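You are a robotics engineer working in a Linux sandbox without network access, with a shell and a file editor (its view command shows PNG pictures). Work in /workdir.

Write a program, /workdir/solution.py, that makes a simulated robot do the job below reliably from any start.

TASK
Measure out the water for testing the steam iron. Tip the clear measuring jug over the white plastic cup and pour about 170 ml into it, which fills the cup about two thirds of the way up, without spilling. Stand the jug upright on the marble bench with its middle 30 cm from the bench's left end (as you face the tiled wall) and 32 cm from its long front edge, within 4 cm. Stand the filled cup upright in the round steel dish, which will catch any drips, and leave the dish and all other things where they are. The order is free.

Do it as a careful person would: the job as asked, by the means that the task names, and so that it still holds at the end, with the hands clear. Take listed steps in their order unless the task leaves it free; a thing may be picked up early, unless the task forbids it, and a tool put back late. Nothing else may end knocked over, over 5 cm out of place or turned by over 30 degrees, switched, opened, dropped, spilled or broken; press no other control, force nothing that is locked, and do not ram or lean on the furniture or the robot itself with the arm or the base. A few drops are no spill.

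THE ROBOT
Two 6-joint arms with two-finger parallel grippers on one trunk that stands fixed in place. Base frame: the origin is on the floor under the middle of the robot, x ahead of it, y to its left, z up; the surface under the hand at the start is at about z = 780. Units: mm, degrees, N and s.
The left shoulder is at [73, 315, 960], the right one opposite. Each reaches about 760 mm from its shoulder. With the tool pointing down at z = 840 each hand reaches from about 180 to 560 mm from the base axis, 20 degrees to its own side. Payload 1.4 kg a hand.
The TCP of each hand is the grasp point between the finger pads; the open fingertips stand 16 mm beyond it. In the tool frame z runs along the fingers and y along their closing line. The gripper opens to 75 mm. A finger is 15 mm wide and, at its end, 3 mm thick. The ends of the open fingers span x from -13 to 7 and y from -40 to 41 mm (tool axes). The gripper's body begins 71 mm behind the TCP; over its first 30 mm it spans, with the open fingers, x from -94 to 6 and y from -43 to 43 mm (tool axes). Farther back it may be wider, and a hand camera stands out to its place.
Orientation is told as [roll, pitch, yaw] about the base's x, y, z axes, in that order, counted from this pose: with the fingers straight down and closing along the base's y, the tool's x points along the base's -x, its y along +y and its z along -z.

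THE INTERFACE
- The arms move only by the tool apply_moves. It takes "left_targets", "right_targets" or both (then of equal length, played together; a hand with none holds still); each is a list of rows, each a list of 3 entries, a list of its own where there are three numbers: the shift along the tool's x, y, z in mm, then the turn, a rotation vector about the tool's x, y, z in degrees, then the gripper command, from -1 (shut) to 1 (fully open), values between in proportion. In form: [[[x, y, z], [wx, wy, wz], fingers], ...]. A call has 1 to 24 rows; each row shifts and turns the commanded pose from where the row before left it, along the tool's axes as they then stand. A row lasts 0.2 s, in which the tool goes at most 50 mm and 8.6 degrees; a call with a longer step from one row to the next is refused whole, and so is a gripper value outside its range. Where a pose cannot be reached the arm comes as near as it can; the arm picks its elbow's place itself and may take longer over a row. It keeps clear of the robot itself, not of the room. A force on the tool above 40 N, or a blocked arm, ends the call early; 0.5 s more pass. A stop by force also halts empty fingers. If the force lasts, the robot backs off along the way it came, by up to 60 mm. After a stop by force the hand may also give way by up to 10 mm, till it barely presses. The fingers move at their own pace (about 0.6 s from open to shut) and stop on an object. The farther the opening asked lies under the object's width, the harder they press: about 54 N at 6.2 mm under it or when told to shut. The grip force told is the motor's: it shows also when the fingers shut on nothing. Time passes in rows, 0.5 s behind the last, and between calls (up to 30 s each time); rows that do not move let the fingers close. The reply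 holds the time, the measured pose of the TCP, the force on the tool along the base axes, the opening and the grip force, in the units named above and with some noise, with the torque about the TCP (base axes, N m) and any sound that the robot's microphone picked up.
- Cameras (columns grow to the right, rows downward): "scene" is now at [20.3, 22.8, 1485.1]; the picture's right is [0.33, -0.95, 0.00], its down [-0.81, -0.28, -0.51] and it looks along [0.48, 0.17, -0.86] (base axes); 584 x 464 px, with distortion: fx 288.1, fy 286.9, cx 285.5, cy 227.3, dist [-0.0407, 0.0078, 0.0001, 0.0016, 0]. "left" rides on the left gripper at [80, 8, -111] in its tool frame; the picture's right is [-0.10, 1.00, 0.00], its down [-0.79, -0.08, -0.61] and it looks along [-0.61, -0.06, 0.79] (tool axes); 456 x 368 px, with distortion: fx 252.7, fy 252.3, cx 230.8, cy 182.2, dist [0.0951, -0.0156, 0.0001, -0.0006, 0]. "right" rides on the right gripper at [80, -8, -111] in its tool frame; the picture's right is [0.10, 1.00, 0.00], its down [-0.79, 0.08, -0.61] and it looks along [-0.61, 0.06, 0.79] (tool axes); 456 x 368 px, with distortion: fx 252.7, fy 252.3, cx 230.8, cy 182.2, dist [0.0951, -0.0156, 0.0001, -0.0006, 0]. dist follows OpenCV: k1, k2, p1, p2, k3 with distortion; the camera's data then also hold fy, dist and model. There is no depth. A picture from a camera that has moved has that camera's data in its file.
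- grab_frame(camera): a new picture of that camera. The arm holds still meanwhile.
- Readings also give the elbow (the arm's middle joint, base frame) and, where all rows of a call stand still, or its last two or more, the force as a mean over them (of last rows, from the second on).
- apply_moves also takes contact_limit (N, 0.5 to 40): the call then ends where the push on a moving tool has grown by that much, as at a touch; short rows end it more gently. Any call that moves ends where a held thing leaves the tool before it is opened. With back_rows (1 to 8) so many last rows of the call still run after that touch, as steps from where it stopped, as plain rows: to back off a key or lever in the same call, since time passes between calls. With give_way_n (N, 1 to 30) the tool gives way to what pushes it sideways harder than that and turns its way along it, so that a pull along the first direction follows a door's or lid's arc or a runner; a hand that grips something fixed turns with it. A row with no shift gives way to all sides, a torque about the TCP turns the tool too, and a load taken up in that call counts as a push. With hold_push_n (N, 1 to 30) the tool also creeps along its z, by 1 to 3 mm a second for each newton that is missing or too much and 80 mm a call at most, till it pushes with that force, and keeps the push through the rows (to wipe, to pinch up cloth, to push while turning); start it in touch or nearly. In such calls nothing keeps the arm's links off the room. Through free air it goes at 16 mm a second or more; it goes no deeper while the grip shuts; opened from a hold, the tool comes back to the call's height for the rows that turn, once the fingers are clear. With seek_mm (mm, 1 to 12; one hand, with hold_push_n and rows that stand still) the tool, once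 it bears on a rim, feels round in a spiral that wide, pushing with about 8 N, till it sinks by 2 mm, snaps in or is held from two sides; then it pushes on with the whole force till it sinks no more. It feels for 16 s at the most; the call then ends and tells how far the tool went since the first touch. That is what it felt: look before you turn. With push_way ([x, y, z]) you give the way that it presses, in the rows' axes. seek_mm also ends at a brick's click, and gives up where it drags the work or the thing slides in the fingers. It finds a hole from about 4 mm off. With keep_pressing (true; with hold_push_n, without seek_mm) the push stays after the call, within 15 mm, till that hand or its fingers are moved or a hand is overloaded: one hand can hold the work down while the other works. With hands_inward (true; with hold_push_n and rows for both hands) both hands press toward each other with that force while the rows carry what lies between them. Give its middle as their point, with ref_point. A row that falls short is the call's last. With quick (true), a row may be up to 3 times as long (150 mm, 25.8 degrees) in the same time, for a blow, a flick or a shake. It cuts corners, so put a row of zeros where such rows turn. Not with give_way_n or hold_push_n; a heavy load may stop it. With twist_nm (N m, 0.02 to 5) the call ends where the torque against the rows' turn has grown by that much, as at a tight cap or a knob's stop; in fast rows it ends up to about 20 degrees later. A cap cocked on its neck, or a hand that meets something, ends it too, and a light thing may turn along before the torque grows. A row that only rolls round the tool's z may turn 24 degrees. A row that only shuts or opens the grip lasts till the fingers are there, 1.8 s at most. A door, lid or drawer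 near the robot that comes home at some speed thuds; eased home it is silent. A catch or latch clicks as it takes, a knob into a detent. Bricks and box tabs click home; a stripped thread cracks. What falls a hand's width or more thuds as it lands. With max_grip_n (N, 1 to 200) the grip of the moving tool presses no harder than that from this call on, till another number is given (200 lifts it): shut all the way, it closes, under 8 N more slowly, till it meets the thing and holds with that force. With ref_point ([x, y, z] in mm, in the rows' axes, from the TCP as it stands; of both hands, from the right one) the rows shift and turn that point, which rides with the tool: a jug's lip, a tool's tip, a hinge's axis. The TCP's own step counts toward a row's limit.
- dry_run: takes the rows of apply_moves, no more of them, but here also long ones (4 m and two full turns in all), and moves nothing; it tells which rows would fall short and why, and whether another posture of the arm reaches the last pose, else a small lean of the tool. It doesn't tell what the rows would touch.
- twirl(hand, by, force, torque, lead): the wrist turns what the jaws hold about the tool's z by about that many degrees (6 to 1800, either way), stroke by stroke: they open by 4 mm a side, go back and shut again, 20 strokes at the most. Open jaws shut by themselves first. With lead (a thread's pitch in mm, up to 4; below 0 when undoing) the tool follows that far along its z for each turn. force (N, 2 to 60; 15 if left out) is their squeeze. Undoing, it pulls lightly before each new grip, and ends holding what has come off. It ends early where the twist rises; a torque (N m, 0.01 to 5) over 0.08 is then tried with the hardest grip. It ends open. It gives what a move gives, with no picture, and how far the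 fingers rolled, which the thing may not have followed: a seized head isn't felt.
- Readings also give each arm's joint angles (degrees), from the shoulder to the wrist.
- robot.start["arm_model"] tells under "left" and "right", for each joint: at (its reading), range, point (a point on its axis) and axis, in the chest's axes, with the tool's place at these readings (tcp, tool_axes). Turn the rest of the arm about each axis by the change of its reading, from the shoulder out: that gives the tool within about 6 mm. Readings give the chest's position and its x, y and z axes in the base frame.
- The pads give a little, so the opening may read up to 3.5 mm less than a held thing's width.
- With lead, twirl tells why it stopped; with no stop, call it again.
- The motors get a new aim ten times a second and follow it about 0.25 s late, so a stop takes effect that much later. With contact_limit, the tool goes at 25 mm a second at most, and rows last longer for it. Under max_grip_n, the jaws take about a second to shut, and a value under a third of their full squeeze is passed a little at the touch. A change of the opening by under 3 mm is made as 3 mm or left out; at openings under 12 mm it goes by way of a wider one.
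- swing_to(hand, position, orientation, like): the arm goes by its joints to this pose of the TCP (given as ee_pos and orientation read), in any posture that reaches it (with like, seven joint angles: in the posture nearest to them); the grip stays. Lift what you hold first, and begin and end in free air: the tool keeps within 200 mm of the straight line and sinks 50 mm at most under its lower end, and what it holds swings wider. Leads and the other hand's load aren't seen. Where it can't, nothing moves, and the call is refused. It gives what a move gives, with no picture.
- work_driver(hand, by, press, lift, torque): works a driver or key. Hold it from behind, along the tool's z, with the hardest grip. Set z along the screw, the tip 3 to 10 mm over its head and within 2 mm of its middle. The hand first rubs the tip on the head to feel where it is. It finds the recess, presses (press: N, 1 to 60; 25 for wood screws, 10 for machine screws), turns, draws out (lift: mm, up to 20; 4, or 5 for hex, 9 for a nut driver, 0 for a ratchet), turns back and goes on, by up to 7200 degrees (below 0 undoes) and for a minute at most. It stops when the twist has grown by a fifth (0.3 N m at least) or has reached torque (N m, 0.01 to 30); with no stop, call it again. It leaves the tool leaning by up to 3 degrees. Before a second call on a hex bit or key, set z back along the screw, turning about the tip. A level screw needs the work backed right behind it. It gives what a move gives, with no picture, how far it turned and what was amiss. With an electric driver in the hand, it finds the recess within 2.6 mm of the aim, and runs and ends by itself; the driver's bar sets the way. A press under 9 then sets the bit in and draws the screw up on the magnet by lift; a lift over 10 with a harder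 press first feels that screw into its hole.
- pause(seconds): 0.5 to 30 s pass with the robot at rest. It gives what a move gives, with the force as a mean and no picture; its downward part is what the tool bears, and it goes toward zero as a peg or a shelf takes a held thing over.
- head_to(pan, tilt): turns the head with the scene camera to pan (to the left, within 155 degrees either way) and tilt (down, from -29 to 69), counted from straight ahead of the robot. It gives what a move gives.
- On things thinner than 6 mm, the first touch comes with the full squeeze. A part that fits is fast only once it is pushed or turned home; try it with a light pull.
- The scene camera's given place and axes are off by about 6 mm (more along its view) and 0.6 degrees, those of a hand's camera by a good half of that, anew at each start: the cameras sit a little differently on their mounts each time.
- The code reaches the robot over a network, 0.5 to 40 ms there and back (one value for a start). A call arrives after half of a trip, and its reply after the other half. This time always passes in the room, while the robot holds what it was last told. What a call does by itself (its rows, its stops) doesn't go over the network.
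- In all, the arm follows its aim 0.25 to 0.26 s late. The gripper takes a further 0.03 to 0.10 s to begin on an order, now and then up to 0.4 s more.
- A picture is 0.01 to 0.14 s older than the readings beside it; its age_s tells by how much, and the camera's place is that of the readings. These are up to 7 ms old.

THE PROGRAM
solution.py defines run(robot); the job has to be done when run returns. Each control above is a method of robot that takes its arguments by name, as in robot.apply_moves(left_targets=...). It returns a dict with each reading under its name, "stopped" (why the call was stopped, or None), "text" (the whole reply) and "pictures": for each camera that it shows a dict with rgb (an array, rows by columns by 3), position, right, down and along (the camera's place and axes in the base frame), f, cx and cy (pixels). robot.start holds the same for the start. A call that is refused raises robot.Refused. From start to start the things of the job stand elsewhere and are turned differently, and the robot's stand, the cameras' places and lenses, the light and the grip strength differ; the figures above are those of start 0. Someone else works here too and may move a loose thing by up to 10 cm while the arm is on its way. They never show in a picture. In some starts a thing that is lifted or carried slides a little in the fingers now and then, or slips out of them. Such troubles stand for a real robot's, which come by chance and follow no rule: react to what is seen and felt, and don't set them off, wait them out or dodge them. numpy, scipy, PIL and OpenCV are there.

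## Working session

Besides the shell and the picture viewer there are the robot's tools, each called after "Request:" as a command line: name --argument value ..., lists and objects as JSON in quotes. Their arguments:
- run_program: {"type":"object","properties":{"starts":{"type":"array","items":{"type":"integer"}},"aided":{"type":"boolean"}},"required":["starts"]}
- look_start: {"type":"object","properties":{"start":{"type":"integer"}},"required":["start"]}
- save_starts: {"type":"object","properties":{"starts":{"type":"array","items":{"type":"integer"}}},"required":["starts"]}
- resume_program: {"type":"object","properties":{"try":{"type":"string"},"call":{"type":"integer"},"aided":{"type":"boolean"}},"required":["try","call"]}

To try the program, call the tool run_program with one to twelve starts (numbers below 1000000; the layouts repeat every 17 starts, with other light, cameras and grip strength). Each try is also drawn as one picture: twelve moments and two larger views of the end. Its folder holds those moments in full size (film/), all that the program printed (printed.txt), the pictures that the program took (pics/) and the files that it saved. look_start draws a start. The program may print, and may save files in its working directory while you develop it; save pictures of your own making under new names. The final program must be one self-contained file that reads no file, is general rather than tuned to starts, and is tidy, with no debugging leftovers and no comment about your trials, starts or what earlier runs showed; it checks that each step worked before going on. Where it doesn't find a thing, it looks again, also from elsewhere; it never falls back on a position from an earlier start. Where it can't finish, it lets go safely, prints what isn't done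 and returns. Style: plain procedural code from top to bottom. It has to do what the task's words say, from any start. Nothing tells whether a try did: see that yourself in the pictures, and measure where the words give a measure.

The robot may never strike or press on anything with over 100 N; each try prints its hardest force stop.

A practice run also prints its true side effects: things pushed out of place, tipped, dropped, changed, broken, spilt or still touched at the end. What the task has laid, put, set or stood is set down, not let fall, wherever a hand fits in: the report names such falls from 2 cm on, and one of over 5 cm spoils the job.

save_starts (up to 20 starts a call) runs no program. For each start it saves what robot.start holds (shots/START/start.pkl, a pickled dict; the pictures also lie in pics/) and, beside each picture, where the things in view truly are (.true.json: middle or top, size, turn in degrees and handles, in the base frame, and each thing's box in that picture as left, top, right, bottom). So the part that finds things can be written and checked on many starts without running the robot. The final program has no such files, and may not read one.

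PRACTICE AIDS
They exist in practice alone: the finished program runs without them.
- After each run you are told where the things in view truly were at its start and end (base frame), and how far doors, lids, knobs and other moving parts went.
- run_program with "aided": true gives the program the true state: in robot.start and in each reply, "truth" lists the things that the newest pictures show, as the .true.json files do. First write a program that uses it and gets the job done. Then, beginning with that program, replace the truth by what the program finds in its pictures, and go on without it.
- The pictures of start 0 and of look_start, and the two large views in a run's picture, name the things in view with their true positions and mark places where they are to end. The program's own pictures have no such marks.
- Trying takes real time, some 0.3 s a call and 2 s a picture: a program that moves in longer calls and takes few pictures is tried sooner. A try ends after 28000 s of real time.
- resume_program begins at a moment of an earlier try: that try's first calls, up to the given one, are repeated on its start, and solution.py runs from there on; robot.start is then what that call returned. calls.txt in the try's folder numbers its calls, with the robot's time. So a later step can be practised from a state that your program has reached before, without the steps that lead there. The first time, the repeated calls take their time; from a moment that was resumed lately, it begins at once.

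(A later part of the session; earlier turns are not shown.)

```bash
cd /workdir/dev; cat core.py
```

```text
import itertools
import time

import numpy as np
import cv2
from scipy.spatial.transform import Rotation, Slerp

UP = np.array([0.0, 0.0, 1.0])
DOWNWARD = np.diag([-1.0, 1.0, -1.0])
HANDS = ('left', 'right')
RANDOM = np.random.default_rng(0)

# The arms: link lengths (mm), joint limits (degrees), stiffness (N m / rad) and friction (degrees).
ARM_BASE = {'left': np.array([60.0, 300.0, 960.0]), 'right': np.array([60.0, -300.0, 960.0])}
SHOULDER, UPPER_ARM, FOREARM, WRIST, HAND, HAND_OFFSET, ELBOW_ZERO = 20.0, 264.0, 252.2, 74.0, 166.3, 43.8, 13.8
JOINT_LOW = np.array([-148.0, -88.0, 28.0, -88.0, -88.0, -118.0])
JOINT_HIGH = np.array([148.0, 118.0, 175.0, 88.0, 88.0, 118.0])
STIFFNESS = np.array([80.0, 80.0, 80.0, 11.5, 11.0, 11.0])
FRICTION = np.array([0.2, 0.4, 0.3, 0.3, 0.25, 0.3])
LOAD_FRICTION = 0.2
CAMERA_IN_TOOL = {'left': np.array([80.0, 8.0, -111.0]), 'right': np.array([80.0, -8.0, -111.0])}


class Trouble(Exception):
    """A step did not work."""


# ---------------------------------------------------------------- geometry

def turn(axis, degrees):
    axis = np.asarray(axis, float)
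    return Rotation.from_rotvec(axis / np.linalg.norm(axis) * np.radians(degrees)).as_matrix()


def way(degrees):
    """The level unit vector with this heading."""
    return np.array([np.cos(np.radians(degrees)), np.sin(np.radians(degrees)), 0.0])


def heading(vector):
    return float(np.degrees(np.arctan2(vector[1], vector[0])))


def wrap(degrees):
    return (degrees + 180.0) % 360.0 - 180.0


def flat(vector):
    return float(np.hypot(vector[0], vector[1]))


def tool_axes(toward, lean):
    """The tool leaning from straight down toward a heading, its camera underneath."""
    return turn(UP, toward) @ turn([0, 1, 0], -lean) @ DOWNWARD


def ease(t):
    t = np.clip(t, 0.0, 1.0)
    return t * t * (3.0 - 2.0 * t)


# ---------------------------------------------------------------- arm model

def joints_for(hand, point, axes):
    """The joint angles for a tool pose, and the room left to the nearest limit (below 0: out of reach)."""
    along, side = axes[:, 2], axes[:, 0]
    wrist = point - HAND * along - HAND_OFFSET * side - ARM_BASE[hand]
    swing = heading(wrist)
    out, across = way(swing), way(swing + 90.0)
    pitch = np.arctan2(-along[2], along @ out)
    r, z = flat(wrist) - SHOULDER - WRIST * np.cos(pitch), wrist[2] + WRIST * np.sin(pitch)
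    span = np.hypot(r, z)
    d = np.clip(span, 30.0, UPPER_ARM + FOREARM - 1e-6)
    lift = np.arctan2(z, r) + np.arccos((UPPER_ARM ** 2 + d ** 2 - FOREARM ** 2) / (2 * UPPER_ARM * d))
    bend = np.pi - np.arccos((UPPER_ARM ** 2 + FOREARM ** 2 - d ** 2) / (2 * UPPER_ARM * FOREARM))
    unrolled = -(np.sin(pitch) * out + np.cos(pitch) * UP)
    roll = np.arctan2(np.cross(unrolled, side) @ along, unrolled @ side)
    q = np.array([swing, 90.0 - np.degrees(lift), np.degrees(bend) + ELBOW_ZERO, np.degrees(pitch + lift - bend) - ELBOW_ZERO,
                  np.degrees(np.arcsin(np.clip(along @ across, -1, 1))), np.degrees(roll)])
    return q, min(np.min(q - JOINT_LOW), np.min(JOINT_HIGH - q), (UPPER_ARM + FOREARM - span) / 2.0)


def arm_chain(hand, q):
    """The tool pose at these joint angles, and a point on each joint with its axis."""
    out, across = way(q[0]), way(q[0] + 90.0)
    lift = np.radians(90.0 - q[1])
    fore = lift - np.radians(q[2] - ELBOW_ZERO)
    pitch, side_turn, roll = np.radians(q[3] + ELBOW_ZERO) - fore, np.radians(q[4]), np.radians(q[5])
    shoulder = ARM_BASE[hand] + SHOULDER * out
    elbow = shoulder + UPPER_ARM * (np.cos(lift) * out + np.sin(lift) * UP)
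    cuff = elbow + FOREARM * (np.cos(fore) * out + np.sin(fore) * UP)
    forward, unrolled = np.cos(pitch) * out - np.sin(pitch) * UP, -(np.sin(pitch) * out + np.cos(pitch) * UP)
    wrist = cuff + WRIST * forward
    along = np.cos(side_turn) * forward + np.sin(side_turn) * across
    side = np.cos(roll) * unrolled + np.sin(roll) * np.cross(along, unrolled)
    points = np.array([ARM_BASE[hand], shoulder, elbow, cuff, wrist, wrist])
    point = wrist + HAND * along + HAND_OFFSET * side
    return point, np.column_stack([side, np.cross(along, side), along]), points, np.array([UP, across, across, across, -unrolled, along])


def command_for(hand, q):
    """The tool pose to ask for at these joint angles, kept a little inside their range."""
    return arm_chain(hand, np.clip(q, JOINT_LOW + 3.0, JOINT_HIGH - 3.0))[:2]


def sag(hand, q, weight, centre):
    """How far each joint yields to a weight whose centre is given in the tool's axes."""
    point, axes, points, joint_axes = arm_chain(hand, q)
    torque = np.sum(joint_axes * np.cross(point + axes @ centre - points, -weight * UP), axis=1) / 1000.0
    return np.degrees(torque / STIFFNESS)


# ---------------------------------------------------------------- moving

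def read_pose(reading, hand):
    axes = Rotation.from_euler('xyz', reading[hand + '_orientation'], degrees=True).as_matrix() @ DOWNWARD
    return np.array(reading[hand + '_ee_pos'], float), axes


def new_arm(robot, hand):
    """What is kept about an arm: its last reading, the pose meant, the pose commanded and what it bears."""
    pose = read_pose(robot.start, hand)
    return {'robot': robot, 'hand': hand, 'reading': robot.start, 'pose': pose, 'aim': pose, 'opening': 75.0,
            'trim': np.zeros(6), 'drag': np.zeros(6), 'weight': 0.0, 'centre': np.zeros(3), 'grip': None, 'slid': False, 'side': 1, 'offset': np.zeros(3)}


def measured(arm):
    return read_pose(arm['reading'], arm['hand'])


def send(arm, aims, **options):
    """Play commanded poses, one a row. Gives the reason if the robot stopped early."""
    rows, reached = [], []
    point, axes = arm['aim']
    fingers = float(np.clip(arm['opening'] / 37.5 - 1.0, -1.0, 1.0))
    for next_point, next_axes in aims:
        shift, spin = next_point - point, Rotation.from_matrix(axes.T @ next_axes).as_rotvec()
        parts = int(max(np.linalg.norm(shift) / 48.0, np.degrees(np.linalg.norm(spin)) / 8.3)) + 1
        for _ in range(parts):
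            rows.append([(axes.T @ shift / parts).tolist(), np.degrees(spin / parts).tolist(), fingers])
            point, axes = point + shift / parts, axes @ Rotation.from_rotvec(spin / parts).as_matrix()
            reached.append((point, axes))
    for first in range(0, len(rows), 24):
        arm['reading'] = arm['robot'].apply_moves(**{arm['hand'] + '_targets': rows[first:first + 24]}, **options)
        arm['aim'] = reached[min(first + 24, len(rows)) - 1]
        if arm['reading']['stopped']:
            return arm['reading']['stopped']
    return None


def width(arm):
    return arm['reading'][arm['hand'] + '_width']


def holds(arm):
    """Whether the thing that the hand has taken is still between its fingers."""
    return arm['grip'] is not None and width(arm) > arm['grip'] / 2.0


def check(arm, stopped):
    """After a move: hold still if the held thing has shifted in the fingers, and report it if it is lost or the arm was stopped."""
    if arm['grip'] is not None and abs(width(arm) - arm['grip']) > 0.8 + arm['grip'] / 70.0 and not arm['slid']:
        note('WIDTH', arm['grip'], width(arm), arm['reading'][arm['hand'] + '_gripper_force'], measured(arm)[0] - arm['pose'][0])  #dbg
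        arm['slid'], arm['reading'] = True, arm['robot'].pause(seconds=0.6)
        note('  then', width(arm), arm['reading'][arm['hand'] + '_gripper_force'], measured(arm)[0] - arm['pose'][0])  #dbg
    lost = arm['grip'] is not None and not holds(arm)
    if lost:
        arm['grip'], arm['weight'], arm['trim'] = None, 0.0, np.zeros(6)
    if stopped:
        q = joints_for(arm['hand'], *measured(arm))[0]
        arm['aim'] = arm_chain(arm['hand'], q - sag(arm['hand'], q, arm['weight'], arm['centre']))[:2]
    if lost or stopped:
        arm['pose'] = measured(arm)
        raise Trouble('the %s hand %s' % (arm['hand'], 'lost its hold' if lost else 'was stopped: ' + stopped))


def follow(arm, poses, learn=True):
    """Lead the tool through poses, one a row, allowing for sag and friction."""
    hand = arm['hand']
    last = joints_for(hand, *measured(arm))[0]
    drag, aims = np.zeros(6), []
    for pose in poses:
        q = joints_for(hand, *pose)[0]
        moving = np.abs(q - last) > 0.12
        drag[moving], last[moving] = np.sign(q - last)[moving], q[moving]
        yields = sag(hand, q, arm['weight'], arm['centre'])
        rest = q - yields + arm['trim']
        aims.append(command_for(hand, rest + drag * (FRICTION + LOAD_FRICTION * np.abs(yields))))
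    arm['pose'] = poses[-1]
    check(arm, send(arm, aims + [aims[-1], command_for(hand, rest)]))
    if learn and np.abs(joints_for(hand, *measured(arm))[0] - joints_for(hand, *command_for(hand, q))[0]).max() > 5.0:
        note('ANCHOR', hand, joints_for(hand, *measured(arm))[0] - q)  #dbg
        bear(arm, poses[-1], False)
    elif learn:
        arm['trim'] = np.clip(arm['trim'] + 0.7 * np.abs(drag) * (q - joints_for(hand, *measured(arm))[0]), -3.0, 3.0)


def bear(arm, pose, learn=True):
    """Swing the arm by its joints to a pose near by, allowing for sag and friction; this suits a heavy load."""
    hand = arm['hand']
    q = joints_for(hand, *pose)[0]
    step = q - joints_for(hand, *arm['pose'])[0]
    arm['drag'] = np.where(np.abs(step) > 0.12, np.sign(step), arm['drag'])
    yields = sag(hand, q, arm['weight'], arm['centre'])
    slack = 0.4 * (FRICTION + LOAD_FRICTION * np.abs(yields))
    aim = command_for(hand, q - yields + arm['trim'] + arm['drag'] * slack)
    arm['reading'] = arm['robot'].swing_to(hand=hand, position=aim[0].tolist(), like=arm['reading'][hand + '_joint angles'],
                                           orientation=Rotation.from_matrix(aim[1] @ DOWNWARD).as_euler('xyz', degrees=True).tolist())
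    arm['pose'], arm['aim'] = pose, aim
    check(arm, arm['reading']['stopped'])
    if learn:
        miss = q - joints_for(hand, *measured(arm))[0]
        arm['trim'] = np.clip(arm['trim'] + 0.5 * (miss - np.clip(miss, -slack, slack)), -4.0, 4.0)


def line(start, end, speed=25.0, spin=5.0):
    """Poses on a straight line, eased at both ends; speed and spin are a row's mean step."""
    rotvec = Rotation.from_matrix(start[1].T @ end[1]).as_rotvec()
    count = int(max(np.linalg.norm(end[0] - start[0]) / speed, np.degrees(np.linalg.norm(rotvec)) / spin)) + 1
    return [(start[0] + t * (end[0] - start[0]), start[1] @ Rotation.from_rotvec(t * rotvec).as_matrix())
            for t in ease(np.arange(1, count + 1) / count)]


def arc(hand, start, end):
    """Poses on the way that the joints take when they all turn evenly."""
    first, last = joints_for(hand, *start)[0], joints_for(hand, *end)[0]
    count = int(np.abs(last - first).max() / 4.5) + 1
    return [arm_chain(hand, first + t * (last - first))[:2] for t in ease(np.arange(1, count + 1) / count)]


def glide(arm, pose, speed):
    """Go straight to a pose, and correct until the readings agree with it."""
    follow(arm, line(arm['pose'], pose, speed))
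    for _ in range(3):
        if np.linalg.norm(measured(arm)[0] - pose[0]) > 2.0:
            follow(arm, [pose])


def set_fingers(arm, opening, **options):
    arm['opening'] = opening
    send(arm, [arm['aim']] * 5, **options)
```

```bash
cd /workdir/dev; cat plan.py; cat dbg.py; cat sm.sh rp.sh tr.py pj.py
```

```text
# ---------------------------------------------------------------- planning

BENCH_Z = 780.0
WHY = {}  #dbg
CUP_HEIGHT, CUP_TOP, CUP_FOOT, CUP_FLOOR = 100.0, 37.0, 28.0, 5.4
DISH_HEIGHT, DISH_TOP, DISH_FLOOR = 42.0, 75.0, 14.0
LIP, GRIP_POINT, JUG_CENTRE = np.array([73.5, 0.0, 145.0]), np.array([-92.0, 0.0, 72.0]), np.array([5.0, 0.0, 42.0])
JUG_MIDDLE, JUG_LEAN, JUG_LIFT, GRIP_FLEX = 6.0, 70.0, 42.0, 5.0
CAMERA_AXES = {'left': np.array([[-0.10, 1.0, 0.0], [-0.79, -0.08, -0.61], [-0.61, -0.06, 0.79]]),
               'right': np.array([[0.10, 1.0, 0.0], [-0.79, 0.08, -0.61], [-0.61, 0.06, 0.79]])}
# Balls (x, y, z, radius) that cover the hand, in the tool's axes, and the jug, in its own.
HAND_BALLS = np.array([[0, 0, 0, 20], [-15, 25, -35, 25], [-15, -25, -35, 25], [-19, 20, -88, 35], [-19, -20, -88, 35],
                       [-69, 20, -88, 35], [-69, -20, -88, 35], [-44, 0, -135, 46], [80, 0, -111, 18], [40, 0, -118, 14]], float)
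JUG_BALLS = np.array([[0, 0, 55, 55], [3, 0, 105, 64], [-90, 0, 50, 15]]
                     + [[*(32 * way(angle)[:2]), 15, 19] for angle in range(0, 360, 60)], float)


def jug_axes(spout, tilt):
    return turn(UP, spout) @ turn([0, 1, 0], tilt)


def holding(jug, side, flex=GRIP_FLEX):
    """The tool pose that holds the jug (foot, spout heading, tilt) by its handle; the soft pads let it hang by flex."""
    foot, spout, tilt = jug
    return foot + jug_axes(spout, tilt) @ GRIP_POINT, jug_axes(spout, tilt - flex) @ tool_axes(-90.0 * side, JUG_LEAN)


def held_jug(pose, side):
    """The jug (foot, spout heading, tilt) that the tool holds at this pose."""
    spout = (pose[1] @ holding((np.zeros(3), 0.0, 0.0), side)[1].T)[:, 0]
    axes = jug_axes(heading(spout), np.degrees(np.arcsin(-spout[2])))
    return pose[0] - axes @ GRIP_POINT, heading(spout), np.degrees(np.arcsin(-spout[2]))


def pouring(cup, spout, tilt, near=1.0):
    """The jug with its lip over the cup and its wall clear of the rim, or, with near below 1, still short of that and higher."""
    slope = np.radians(tilt + 10.0)
    height = (34.0 * np.cos(slope) + 14.0) / np.sin(slope) + 20.0 * (1.0 - near)
    lip = cup + (CUP_HEIGHT + height) * UP - (45.0 - 42.0 * near) * way(spout)
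    return lip - jug_axes(spout, tilt) @ LIP, spout, tilt


def parked(hand, swing, reach=230.0):
    return ARM_BASE[hand] + reach * way(swing) + 50.0 * UP, tool_axes(swing, 25.0)


def drawn_back(pose, distance, rise=0.0):
    return pose[0] - distance * way(heading(pose[1][:, 2])) + rise * UP, pose[1]


def view_pose(hand, target, bearing, elevation, distance, spot=(0.0, -0.22), roll=0.0):
    """The tool pose from which the hand's camera has the target at this spot of its picture."""
    sight = np.cos(np.radians(elevation)) * way(bearing) - np.sin(np.radians(elevation)) * UP
    left = turn(sight, roll) @ way(bearing + 90.0)
    ray = np.array([spot[0], spot[1], 1.0]) @ CAMERA_AXES[hand]
    ray /= np.linalg.norm(ray)
    across = np.array([0.0, 1.0, 0.0]) - ray[1] * ray
    across /= np.linalg.norm(across)
    axes = np.column_stack([sight, left, np.cross(sight, left)]) @ np.array([ray, across, np.cross(ray, across)])
    return target - distance * sight - axes @ CAMERA_IN_TOOL[hand], axes


def placed(balls, point, axes):
    return np.column_stack([point + balls[:, :3] @ axes.T, balls[:, 3]])


def arm_balls(hand, pose):
    _, _, elbow, cuff, wrist, _ = arm_chain(hand, joints_for(hand, *pose)[0])[2]
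    links = np.column_stack([[wrist, cuff, (elbow + 2 * cuff) / 3, (2 * elbow + cuff) / 3, elbow], [58, 50, 45, 45, 55]])
    return np.vstack([placed(HAND_BALLS, *pose), links])


def jug_balls(jug):
    return placed(JUG_BALLS, jug[0], jug_axes(jug[1], jug[2]))


def gap_between(balls, others):
    return np.min(np.linalg.norm(balls[:, None, :3] - others[:, :3], axis=2) - balls[:, None, 3] - others[:, 3])


def obstacles(scene, *names):
    """Upright cylinders (x, y, radius, top) for these things, the robot's plate and the cluttered back of the bench."""
    sizes = {'cup': (CUP_TOP, CUP_HEIGHT), 'dish': (DISH_TOP, DISH_HEIGHT), 'jug': (62.0, LIP[2])}
    rows = [[-20.0, y, 145.0, 895.0] for y in range(-320, 321, 80)]
    if 'corner' in scene:
        rows.append([*(scene['corner'] + 5520.0 * way(scene['depth']))[:2], 5000.0, BENCH_Z + 300.0])
    rows += [[*scene[name][:2], sizes[name][0], BENCH_Z + sizes[name][1]] for name in names]
    if 'jug' in names:
        rows.append([*(scene['jug'] + GRIP_POINT[0] * way(scene['spout']))[:2], 15.0, BENCH_Z + LIP[2]])
    return np.array(rows)


def gap_to(balls, things):
    beside = np.linalg.norm(balls[:, None, :2] - things[:, :2], axis=2) - things[:, 2]
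    above = balls[:, None, 2] - things[:, 3]
    outside = np.hypot(np.maximum(beside, 0.0), np.maximum(above, 0.0))
    return np.min(outside + np.minimum(np.maximum(beside, above), 0.0) - balls[:, None, 3])


def loaded_room(pose, weight, centre):
    """The room that the left arm has with the jug, for the pose and for its command, and how far the wrist sags."""
    q, room = joints_for('left', *pose)
    yields = sag('left', q, weight, centre)
    return min(room, joints_for('left', *arm_chain('left', q - yields)[:2])[1]), abs(yields[3])


def jug_load_centre(side):
    return tool_axes(-90.0 * side, JUG_LEAN).T @ (JUG_CENTRE - GRIP_POINT)


def best_plan(options, failing, least_room=-6.0):
    """The plan with the most merit among options (merit, room, gap, plan) that the arm can reach without touching anything."""
    options = [option for option in options if option[1] > least_room and option[2] > -10.0]
    if not options:
        raise Trouble(failing)
    return max(options, key=lambda option: option[0])[3]


def plan_travel(hand, start, goal, things):
    """Poses that take the empty hand to a goal: up, across and down, no higher than is needed to clear the things."""
    best = (-np.inf, None)
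    for height in (900.0, 945.0, 990.0, 1035.0):
        first, last = [(point + max(height - point[2], 0.0) * UP, axes) for point, axes in (start, goal)]
        across = arc(hand, first, last)
        gap = gap_to(np.vstack([arm_balls(hand, pose) for pose in across]), things)
        merit = min(gap, 35.0) + 3.0 * min(joints_for(hand, *first)[1], joints_for(hand, *last)[1], 2.0) - height / 50.0
        if merit > best[0]:
            best = (merit, line(start, first, 20.0) + across + line(last, goal, 15.0))
    return best[1]


def plan_look(scene):
    """A pose from which the left camera looks down on the jug and all round it; it varies from one look to the next."""
    options = []
    for off, elevation, distance in itertools.product(range(-40, 41, 10), (44, 52, 60), (250, 290, 330)):
        pose = view_pose('left', scene['jug'] + 80.0 * UP, heading(scene['jug'] - ARM_BASE['left']) + off, elevation, distance, (0.0, -0.42))
        room, gap = joints_for('left', *pose)[1], gap_to(arm_balls('left', pose), obstacles(scene, 'cup', 'dish', 'jug'))
        odd = abs(off) / 10.0 + abs(elevation - 52.0) / 3.0 + abs(distance - 290.0) / 20.0
        options.append((2.0 * min(room, 10.0) + min(gap, 30.0) - odd + 4.0 * RANDOM.random(), room, gap - 20.0, pose))
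    return best_plan(options, 'the jug stands where the hand cannot look at it')


def standoff(hand, pose):
    """How far back from a hold the hand first looks: as far as the arm can draw in."""
    return next((back for back in (80.0, 72.0, 64.0) if joints_for(hand, *drawn_back(pose, back))[1] > 5.0), 58.0)


def plan_side(scene):
    """From which side the jug's handle is taken: 1 with the spout to the hand's left, -1 with it to the right."""
    options = []
    for side in (1, -1):
        pose = holding((scene['jug'], scene['spout'], 0.0), side, 0.0)
        poses = [pose, drawn_back(pose, 60.0)]
        room = min(joints_for('left', *pose)[1] for pose in poses)
        gap = gap_to(np.vstack([arm_balls('left', pose) for pose in poses]), obstacles(scene, 'cup', 'dish'))
        options.append((room + min(gap, 20.0), room, gap, side))
    return best_plan(options, 'the handle of the jug is out of reach')


def open_share(cup, jug, eye):
    """The share of the cup's inner wall, where the water is to rise, that an eye sees past the jug."""
    ring = np.array([way(angle) for angle in range(0, 360, 20)])
    hull = jug[0] + np.vstack([58.0 * ring + 145.0 * UP, 52.0 * ring + 60.0 * UP, LIP]) @ jug_axes(*jug[1:]).T
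    wall = np.array([cup + 32.0 * way(heading(cup - eye) + angle) + height * UP for angle in range(-60, 61, 20) for height in (58.0, 74.0)])
    hull, wall = [np.float32(eye + (points - eye) * ((cup[2] + CUP_HEIGHT - eye[2]) / (points[:, 2:] - eye[2])))[:, :2] for points in (hull, wall)]
    hull = cv2.convexHull(np.ascontiguousarray(hull))
    return np.mean([cv2.pointPolygonTest(hull, point.tolist(), True) < -3.0 and flat(point - cup[:2]) < CUP_TOP - 3.0 for point in wall])


def plan_watch(cup, spout, side, tilt):
    """The best pose from which the right camera sees into the cup, and the jug beside it, with its merit."""
    jugs = [pouring(cup, spout, tilt - 17.0, 0.0), pouring(cup, spout, tilt - 8.0), pouring(cup, spout, tilt + 9.0)]
    taken = np.vstack([arm_balls('left', holding(jug, side)) for jug in jugs] + [jug_balls(jug) for jug in jugs])
    ring = np.array([way(angle) for angle in range(0, 360, 45)])
    cup_points = np.vstack([cup + CUP_HEIGHT * UP + 45.0 * ring, cup + 34.0 * ring])
    jug_points = jugs[0][0] + np.vstack([58.0 * ring + 145.0 * UP, 52.0 * ring + 70.0 * UP]) @ jug_axes(*jugs[0][1:]).T
    best = (-np.inf, None)
    for ahead, elevation, distance in itertools.product((15, 0, 30, -15, 45), (56, 51, 46), (290, 330, 250)):
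        bearing = spout + side * (90.0 + ahead)
        eye = cup + CUP_HEIGHT * UP - distance * (np.cos(np.radians(elevation)) * way(bearing) - np.sin(np.radians(elevation)) * UP)
        sight = 25.0 * (open_share(cup, jugs[2], eye) - 1.0) - distance / 20.0 + elevation / 4.0 - abs(ahead - 20.0) / 15.0
        for spot, roll in itertools.product(((0.3, -0.3), (0.15, -0.4), (0.0, -0.45), (-0.3, -0.3)), range(-75, 76, 15)):
            pose = view_pose('right', cup + CUP_HEIGHT * UP, bearing, elevation, distance, spot, roll)
            local = (np.vstack([cup_points, jug_points]) - eye) @ pose[1] @ CAMERA_AXES['right'].T
            x, y = local[:, 0] / local[:, 2], local[:, 1] / local[:, 2]
            free = (np.abs(x) < 0.8) & (y > -0.66) & (y < np.minimum(np.abs(x) - 0.19, 0.25))
            merit = sight + 30.0 * free[:8].mean() + 10.0 * free[8:16].mean() + 30.0 * min(free[16:].mean(), 0.75)
            room = joints_for('right', *pose)[1] if merit > best[0] else 0.0
            gap = gap_between(arm_balls('right', pose), taken) if room > 8.0 else 0.0
            merit += 0.8 * min(gap - 45.0, 0.0) + 0.3 * min(room - 16.0, 0.0)
            if gap > 22.0 and merit > best[0]:
                best = (merit, pose)
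                WHY[round(spout)] = (round(merit), ahead, elevation, distance, spot, roll, round(room), round(gap), round(open_share(cup, jugs[2], eye), 2), free[:8].mean(), free[8:16].mean(), free[16:].mean())  #dbg
    return best


def plan_pour(scene, side, weight, tilt):
    """The spout's heading for pouring and the right hand's pose for watching it."""
    cup, options = scene['cup'], []
    for off in range(-60, 11, 5):
        spout = heading(cup - ARM_BASE['left']) + off + 90.0 * side
        jugs = [pouring(cup, spout, tilt - 17.0, 0.0), pouring(cup, spout, tilt), pouring(cup, spout, tilt + 12.0)]
        rooms, sags = zip(*[loaded_room(holding(jug, side), weight, jug_load_centre(side)) for jug in jugs])
        gap = min(gap_to(np.vstack([arm_balls('left', holding(jug, side)), jug_balls(jug)]), obstacles(scene, 'dish')) for jug in jugs)
        if min(rooms) > 4.0 and gap > 5.0:
            options.append((2.0 * min(min(rooms) - 16.0, 0.0) + min(gap - 25.0, 0.0) - 4.0 * sags[0], spout))
    best = (-np.inf, None, None)
    for merit, spout in sorted(options, reverse=True):
        if merit + 54.0 > best[0]:
            sight, pose = plan_watch(cup, spout, side, tilt)
            best = max(best, (merit + sight, spout, pose), key=lambda plan: plan[0])
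    if best[2] is None:
        raise Trouble('the cup stands where the jug cannot be tipped over it')
    return best[1:]


def jug_way(start, end, side, level, bulge):
    """Jug poses from start to end, upright at this level in between; the wrist swings about the arm's base, on a bulging way."""
    ends = []
    for jug in (start, end):
        grip, toward = holding(jug, side)[0], jug[1] - 90.0 * side
        reach = grip - 140.0 * way(toward) - ARM_BASE['left']
        ends.append(np.array([heading(reach), flat(reach), wrap(toward - heading(reach)), grip[2] - BENCH_Z - GRIP_POINT[2] - level, jug[2]]))
    jugs = []
    for t in np.linspace(0.0, 1.0, 25):
        swing, reach, off = ends[0][:3] + ease(t) * (ends[1][:3] - ends[0][:3]) + np.sin(np.pi * ease(t)) * np.array(bulge)
        rise, tilt = ease(1.0 - t / 0.35) * ends[0][3:] + ease((t - 0.65) / 0.35) * ends[1][3:]
        grip = ARM_BASE['left'] + reach * way(swing) + 140.0 * way(swing + off)
        grip[2], spout = BENCH_Z + GRIP_POINT[2] + level + rise, swing + off + 90.0 * side
        jugs.append((grip - jug_axes(spout, tilt) @ GRIP_POINT, spout, tilt))
    return jugs


def plan_carry(start, end, side, weight, things, other_arm):
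    """Tool poses, a short step apart, that take the jug from start to end on a clear way: low over the bench, if there is one."""
    ways = itertools.product((JUG_LIFT, 80.0, 145.0), (0.0, 12.0, -12.0), (0.0, -35.0, -70.0, -105.0), (0.0, 20.0, 40.0, -20.0))
    best = (-np.inf, None)
    for cost, level, bulge in sorted((level / 4.0 + np.linalg.norm(np.divide(bulge, [12.0, 35.0, 20.0])), level, bulge) for level, *bulge in ways):
        if 55.0 - cost < best[0]:
            break
        jugs = jug_way(start, end, side, level, bulge)
        balls = np.vstack([jug_balls(jug) for jug in jugs[3:-3]])
        if min(gap_to(balls, things), 35.0) + 20.0 - cost < best[0]:
            continue
        poses = [holding(jug, side) for jug in jugs]
        room = min(loaded_room(pose, weight, jug_load_centre(side))[0] for pose in poses[2:-2:2])
        balls = np.vstack([balls] + [arm_balls('left', pose) for pose in poses[4:-4:2]])
        gap = min(gap_to(balls, things), gap_between(balls, other_arm))
        merit = min(gap, 35.0) + min(gap - 20.0, 0.0) + 2.0 * min(room, 10.0) + 4.0 * min(room - 4.0, 0.0) - cost
        if merit > best[0]:
            best = (merit, poses)
            WHY['carry'] = 'L%d b%s gap%d room%d' % (level, [int(b) for b in bulge], gap, room)  #dbg
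    return thinned(best[1], 40.0, 8.0)


def thinned(poses, step, spin):
    """A path's poses after the first, evenly spaced."""
    points, turns = np.array([pose[0] for pose in poses]), Rotation.from_matrix([pose[1] for pose in poses])
    lengths = np.maximum(np.linalg.norm(np.diff(points, axis=0), axis=1) / step, np.degrees((turns[1:] * turns[:-1].inv()).magnitude()) / spin)
    marks = np.concatenate([[0.0], np.cumsum(lengths + 1e-6)])
    picks = np.linspace(0.0, marks[-1], int(marks[-1]) + 2)[1:]
    return list(zip(np.column_stack([np.interp(picks, marks, column) for column in points.T]), Slerp(marks, turns)(picks).as_matrix()))


def plan_stand(scene, side, weight):
    """The jug standing at its place, turned so that the hand can draw back from it, and take it again with ease."""
    goal, options = scene['goal'], []
    for off in range(-60, 61, 5):
        spout = heading(goal - ARM_BASE['left']) + off + 90.0 * side
        jug = (goal + JUG_MIDDLE * way(spout), spout, 0.0)
        pose = holding(jug, side)
        back = drawn_back(pose, 70.0)
        room = loaded_room((pose[0] + 30.0 * UP, pose[1]), weight, jug_load_centre(side))[0]
        gap = gap_to(np.vstack([arm_balls('left', pose), arm_balls('left', back)]), obstacles(scene, 'cup', 'dish'))
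        options.append((min(room, joints_for('left', *back)[1], 20.0) + min(gap, 35.0) - abs(off + 10.0 * side) / 10.0, jug))
    return max(options, key=lambda option: option[0])[1]


def cup_pose(foot, toward, lean, back=0.0):
    """The right tool pose that holds the cup by its sides, or that stands back from there."""
    return foot + 55.0 * UP - (4.0 + back) * way(toward), tool_axes(toward, lean)


def plan_cup(scene):
    """The lean of the right tool, and its headings for taking the cup and for standing it in the dish."""
    plans = []
    for lean in (66.0, 58.0):
        ends = []
        for foot, others in ((scene['cup'], ('jug', 'dish')), (scene['dish'] + DISH_FLOOR * UP, ('jug',))):
            options = []
            for off in range(-70, 71, 5):
                toward = heading(foot - ARM_BASE['right']) + off
                poses = [cup_pose(foot + rise * UP, toward, lean, back) for back, rise in ((0, 0), (0, 60), (70, 0), (70, 60))]
                room = min(joints_for('right', *pose)[1] for pose in poses)
                gap = gap_to(np.vstack([arm_balls('right', pose) for pose in poses]), obstacles(scene, *others))
                options.append((min(room, 14.0) - 14.0 + 0.7 * min(gap - 25.0, 0.0) - abs(off) / 25.0, room, gap, toward))
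            ends.append(max(options))
        merit, room, gap, _ = np.min(ends, axis=0)
        plans.append((merit + lean / 2.0, room, gap, (lean, ends[0][3], ends[1][3])))
    return best_plan(plans, 'the cup or the dish is out of reach', -20.0)


import pickle, builtins, sys, traceback
np.set_printoptions(precision=1, suppress=True, linewidth=200)
LOG, TRUTH, LAST = [], {}, {}
NAMES = {'jug': 'measuring jug', 'cup': 'plastic cup', 'dish': 'steel parts dish'}
class spy:
    def __init__(s, robot):
        s.r = robot; LAST.update(robot.start)
    def __getattr__(s, name):
        f = getattr(s.r, name)
        if name in ('start', 'Refused'): return f
        def g(**k):
            r = f(**k)
            if name == 'grab_frame':
                cam = k['camera']; st = [x.name for x in traceback.extract_stack()]
                LOG.append(dict(pic=r['pictures'][cam], cam=cam, tag=' '.join(n for n in st if n in ('survey', 'serve_jug', 'serve_cup', 'close_in', 'pour', 'lower_jug')), truth=r.get('truth'),
                                arms={h: dict(r={k: v for k, v in LAST.items() if k.startswith(h) or k == 'clock'}) for h in HANDS}))
                for t in r.get('truth') or []: TRUTH[t['name']] = t
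            else:
                LAST.update(r)
                with open('replies.txt', 'a') as f2: builtins.print(name, {a: b for a, b in k.items() if 'targets' not in a and a != 'like'}, [x.name for x in traceback.extract_stack()][-5:-1], r['text'].replace('\n', ' | '), file=f2)
                if r.get('stopped'): note('STOP', name, r['stopped'])
            return r
        return g
def finish():
    pickle.dump(LOG, open('log.pkl', 'wb'))
def rv(A, B): return Rotation.from_matrix(A @ B.T).as_rotvec(degrees=True)
def rep(arm, tag):
    h = arm['hand']; p, R = measured(arm); r = arm['reading']
    note('%5.1f' % r['clock'], h[0], tag, p, 'e', p - arm['pose'][0], rv(R, arm['pose'][1]), 'trim', arm['trim'], 'w', r[h + '_width'])
def note(*a, off=None, **k):
    with open('dbg.txt', 'a') as f: builtins.print(*[str(x).replace('array', '').replace('np.float64', '').replace('np.float32', '') if not isinstance(x, float) else '%.2f' % x for x in a], file=f, **k)
def print(*a):
    note('#%d' % len(LOG), *a); builtins.print(*a)
#!/bin/bash
# sm.sh RUN
for r in $(ls -d /workdir/runs/$1_start* | sort -t t -k4 -n); do echo "$(basename $r): $(grep -o 'POURED vol [0-9]*' $r/dbg.txt | cut -d' ' -f3 | xargs) | close $(grep -oE 'close [0-9.]+ [0-9.]+' $r/dbg.txt | cut -d' ' -f3 | xargs) | over $(grep -oE 'over [0-9.]+' $r/dbg.txt | cut -d' ' -f2 | xargs) | watch $(grep -oE 'watch [0-9.]+' $r/dbg.txt | cut -d' ' -f2 | xargs) | jugfit $(grep -oE ' jug [0-9.]+' $r/dbg.txt | cut -d' ' -f3 | sort -n | head -1) cupfit $(grep -oE ' cup 0[0-9.]+' $r/dbg.txt | cut -d' ' -f3 | sort -n | head -1)"; grep -oE "(WIDTH|TRUE.*True|ANCHOR|MOVED|STOP|A step|Not done).*" $r/dbg.txt | cut -c1-140 | sed 's/^/     /'; done
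#!/bin/bash
# rp.sh RUNDIR hand from to
sed -n "$3,$4p" /workdir/runs/$1/replies.txt | python -c "
import sys, re
h = '$2'
for l in sys.stdin:
    g = lambda k: (re.search(k + r': ([^|]*)', l) or [0, ''])[1].strip()
    print(l.split()[0][:5], re.findall(r\"'(\w+)'\", l[l.index('} ['):l.index(']', l.index('} ['))])[-3:], g('clock'), g(h + '_ee_pos'), g(h + '_contact_force'), 'w', g(h + '_width'), g(h + '_gripper_force'), ' '.join(x for x in l.split('|') if 'sound' in x or 'stopped' in x or 'short' in x or 'heard' in x)[-160:])
"
exec(open('/workdir/dev/vis.py').read())
log = pickle.load(open('/workdir/runs/%s/log.pkl' % sys.argv[1], 'rb'))
for k, e in list(enumerate(log))[int(sys.argv[2]):int(sys.argv[3])]:
    print(k, e['cam'], e['tag'], e['arms']['left']['r']['clock'], [(t['name'][-3:], t['centre'], t.get('yaw'), t.get('tilt'), t.get('handles')) for t in e['truth'] or [] if t['name'][-3:] in ('jug', 'cup')], e['arms']['left']['r']['left_ee_pos'])
exec(open('/workdir/dev/vis.py').read())
ims=[]
for a in sys.argv[1:]:
    r, ks = a.split(':')
    log = pickle.load(open('/workdir/runs/%s/log.pkl' % r, 'rb'))
    for k in map(int, ks.split(',')):
        e = log[k]; pic = hv(e) if e['cam'] != 'scene' else study(e['pic'])
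        ims.append(cv2.resize(pic['rgb'], None, fx=1.5, fy=1.5, interpolation=cv2.INTER_CUBIC))
tile(ims, min(3, len(ims)))
```

```bash
cd /workdir/dev; cat ../runs/059_start44/dbg.txt | tail -40 | cut -c1-220; wc -l ../runs/059_start44/replies.txt; grep -n serve_cup ../runs/059_start44/replies.txt | head -1 | cut -c1-50; for r in 055 056 057 058 059; do ./sm.sh $r 2>/dev/null | grep -B1 -A3 "WIDTH 6\|WIDTH 7" | cut -c1-150; done
```

```text
176.2 r grasp [401.6 105.6 859.9] e [-0.1  0.3 -0.3] [-0.1 -0.1  0.2] trim [-0.   0.1  0.   0.1  0.1  0.2] w 69.20
WIDTH 69.20 72.00 12.30 [-0.2 -1.5 -4.1]
  then 72.00 12.90 [-0.2 -1.5 -4.1]
179.3 r cup up [401.5 103.8 886.1] e [-0.2 -1.5 -4.1] [-0.3  0.7 -0.1] trim [-0.  -0.1  0.  -0.2 -0.  -0. ] w 72.00
184.2 r cup down, sunk 16 [404.  107.2 883.3] e [ 2.3  1.9 10.5] [ 1.3 -1.  -0.1] trim [-0.  -0.5  0.  -0.2 -0.  -0.1] w 72.00
#33 A step did not work: the cup has slid in the fingers
scan dish [(([ 362.1, -202. ,  780.7]), (0.8), None), (([ 362.6, -202.3,  780. ]), (0.81), None)]
scan cup [(([416.1, 113.8, 780.5]), (0.39), None), (([416.4, 113.8, 780. ]), (0.63), None)]
scan jug [(([555.2, 285. , 782.5]), (0.46), 64), None]
jug off [ 6.4 10.3  0. ] cup off [ 53.8 316.1   0. ]
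[0.65 0.65 0.65 0.65] [0.65 0.65 0.65 0.65] close 80.00 0.65 [-21.3   6.7 -16.7] [ 5.2 -1.4  0. ] None
close 45.00 0.65 [-2.7 -1.   3.7] [ 0.1 -0.2  0. ] None
close 24.00 0.58 [ 2.9  0.7 -1.9] [-1.1  0.8 -0. ] None
222.5 r grasp [405.7 107.9 861.5] e [0.7 0.7 1.5] [ 0.1 -0.2  0.1] trim [ 0.1  0.3 -0.2  0.2  0.1 -0. ] w 69.20
224.4 r cup up [404.3 104.8 881.5] e [-0.7 -2.4 -8.5] [-0.9  0.7  0. ] trim [ 0.1 -0.2 -0.3 -0.   0.1 -0. ] w 69.20
scan dish [None, (([ 362.5, -202.6,  780. ]), (0.26), None)]
229.1 r cup hop [384.6 -10.4 924.1] e [-0.5  0.6 -1.9] [-0.4  0.2  0.2] trim [-0.1 -0.5 -0.  -0.3  0.2 -0.1] w 69.20
WIDTH 69.20 71.70 8.40 [0.9 1.3 4.7]
  then 71.70 8.40 [0.9 1.5 4.8]
scan dish [None, None]
STOP apply_moves stopped in row 15 (right hand): the held thing left the tool; the commanded pose is now the measured one
#39 A step did not work: the right hand was stopped: stopped in row 15 (right hand): the held thing left the tool; the commanded pose is now the measured one
scan dish [(([ 363. , -204. ,  780.9]), (0.77), None), (([ 363.4, -204.3,  780. ]), (0.77), None)]
scan cup [(([419.1,  68. , 780.5]), (0.6), None), None]
scan jug [(([555.3, 285.1, 782.2]), (0.46), 64), None]
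jug off [ 6.6 10.4  0. ] cup off [ 55.7 272.3   0. ]
[0.68 0.67 0.68 0.68] [0.68 0.67 0.68 0.68] close 80.00 0.68 [-18.9   4.8 -19. ] [ 4.1 -0.2  0. ] None
close 45.00 0.58 [0.1 2.  2.2] [-0.6 -0.2 -0. ] None
close 24.00 0.65 [-2.3 -0.5  5.5] [ 1.2 -0.5 -0. ] None
278.4 r grasp [409.5  65.3 861.1] e [-0.2  1.5  2.2] [ 0.4 -0.4 -0. ] trim [-0.   0.  -1.5 -1.7  0.1 -0.1] w 69.20
280.3 r cup up [410.4  65.3 884.9] e [ 0.7  1.5 -4. ] [-0.3  0.3 -0.1] trim [-0.1 -0.6 -1.1 -1.8  0.2 -0.1] w 69.20
scan dish [None, (([ 361.4, -203.6,  780. ]), (0.33), None)]
284.7 r cup hop [396.4  -8.  924.9] e [1.7 2.4 0. ] [-0.3 -0.1  0.1] trim [-0.1 -0.4 -0.5 -2.6  0.1  0.4] w 69.20
scan dish [None, (([ 363.7, -204.6,  780. ]), (0.39), None)]
300.5 r cup down, sunk 0 [ 342.5 -207.5  870. ] e [-12.2   1.5   0.1] [0.8 2.2 0.8] trim [ 0.5  0.2  1.8 -3.   1.6  3. ] w 69.20
ANCHOR right [-0.5 -1.2 -0.   5.7 -1.3 -1.4]
scan dish [(([ 362.9, -203.9,  781.3]), (0.51), None), (([ 363.3, -204.3,  780. ]), (0.56), None)]
scan cup [(([ 345.6, -200.3,  793.9]), (0.5), None), (([ 346.2, -200.7,  794. ]), (0.5), None)]
scan jug [(([555.5, 285.3, 782.2]), (0.46), 64), (([556.7, 286.5, 780. ]), (0.45), 64)]
jug off [ 6.8 10.6  0. ] cup off [-17.7   4.   14. ]
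163 ../runs/059_start44/replies.txt
88:apply_moves {} ['serve_cup', 'travel', 'follow'
056_start15: 175 | close 0.58 0.58 0.63 0.66 0.6 0.64 0.66 0.6 | over 0.6 | watch 0.6 | jugfit 0.37 cupfit 0.49
     WIDTH 70.10 72.60 14.90 [-1.3 -2.2 -4.9]
     A step did not work: the cup has slid in the fingers
056_start16: 172 | close 0.49 0.4 0.5 0.4 0.68 0.7 0.7 0.7 0.66 0.63 | over 0.53 0.53 | watch 0.65 0.64 | jugfit 0.35 cupfit 0.58
     WIDTH 9.80 17.00 38.80 [15.8  0.8 30.3]
--
     A step did not work: the dish is not seen under the cup
     WIDTH 68.60 71.60 9.50 [-0.7  0.2 -1.4]
056_start2: 175 | close 0.56 0.55 0.55 0.52 0.74 0.76 0.67 | over 0.65 0.64 | watch 0.75 0.74 | jugfit 0.45 cupfit 0.68
     WIDTH 9.70 23.20 2.90 [ 2.8 -1.9  1.6]
     A step did not work: the jug has slid in the fingers
059_start43: 172 | close 0.62 0.59 0.65 0.66 0.64 | over 0.61 | watch 0.66 | jugfit 0.34 cupfit 0.59
     WIDTH 69.40 72.20 11.30 [0.4 0.7 3.5]
059_start44: 160 | close 0.55 0.49 0.66 0.65 0.62 0.65 0.65 0.58 0.68 0.58 0.65 | over 0.59 | watch 0.58 | jugfit 0.45 cupfit 0.53
     WIDTH 69.20 72.00 12.30 [-0.2 -1.5 -4.1]
     A step did not work: the cup has slid in the fingers
     WIDTH 69.20 71.70 8.40 [0.9 1.3 4.7]
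     STOP apply_moves stopped in row 15 (right hand): the held thing left the tool; the commanded pose is now the measured one
     A step did not work: the right hand was stopped: stopped in row 15 (right hand): the held thing left the tool; the commanded pose is now the
     ANCHOR right [-0.5 -1.2 -0.   5.7 -1.3 -1.4]
```

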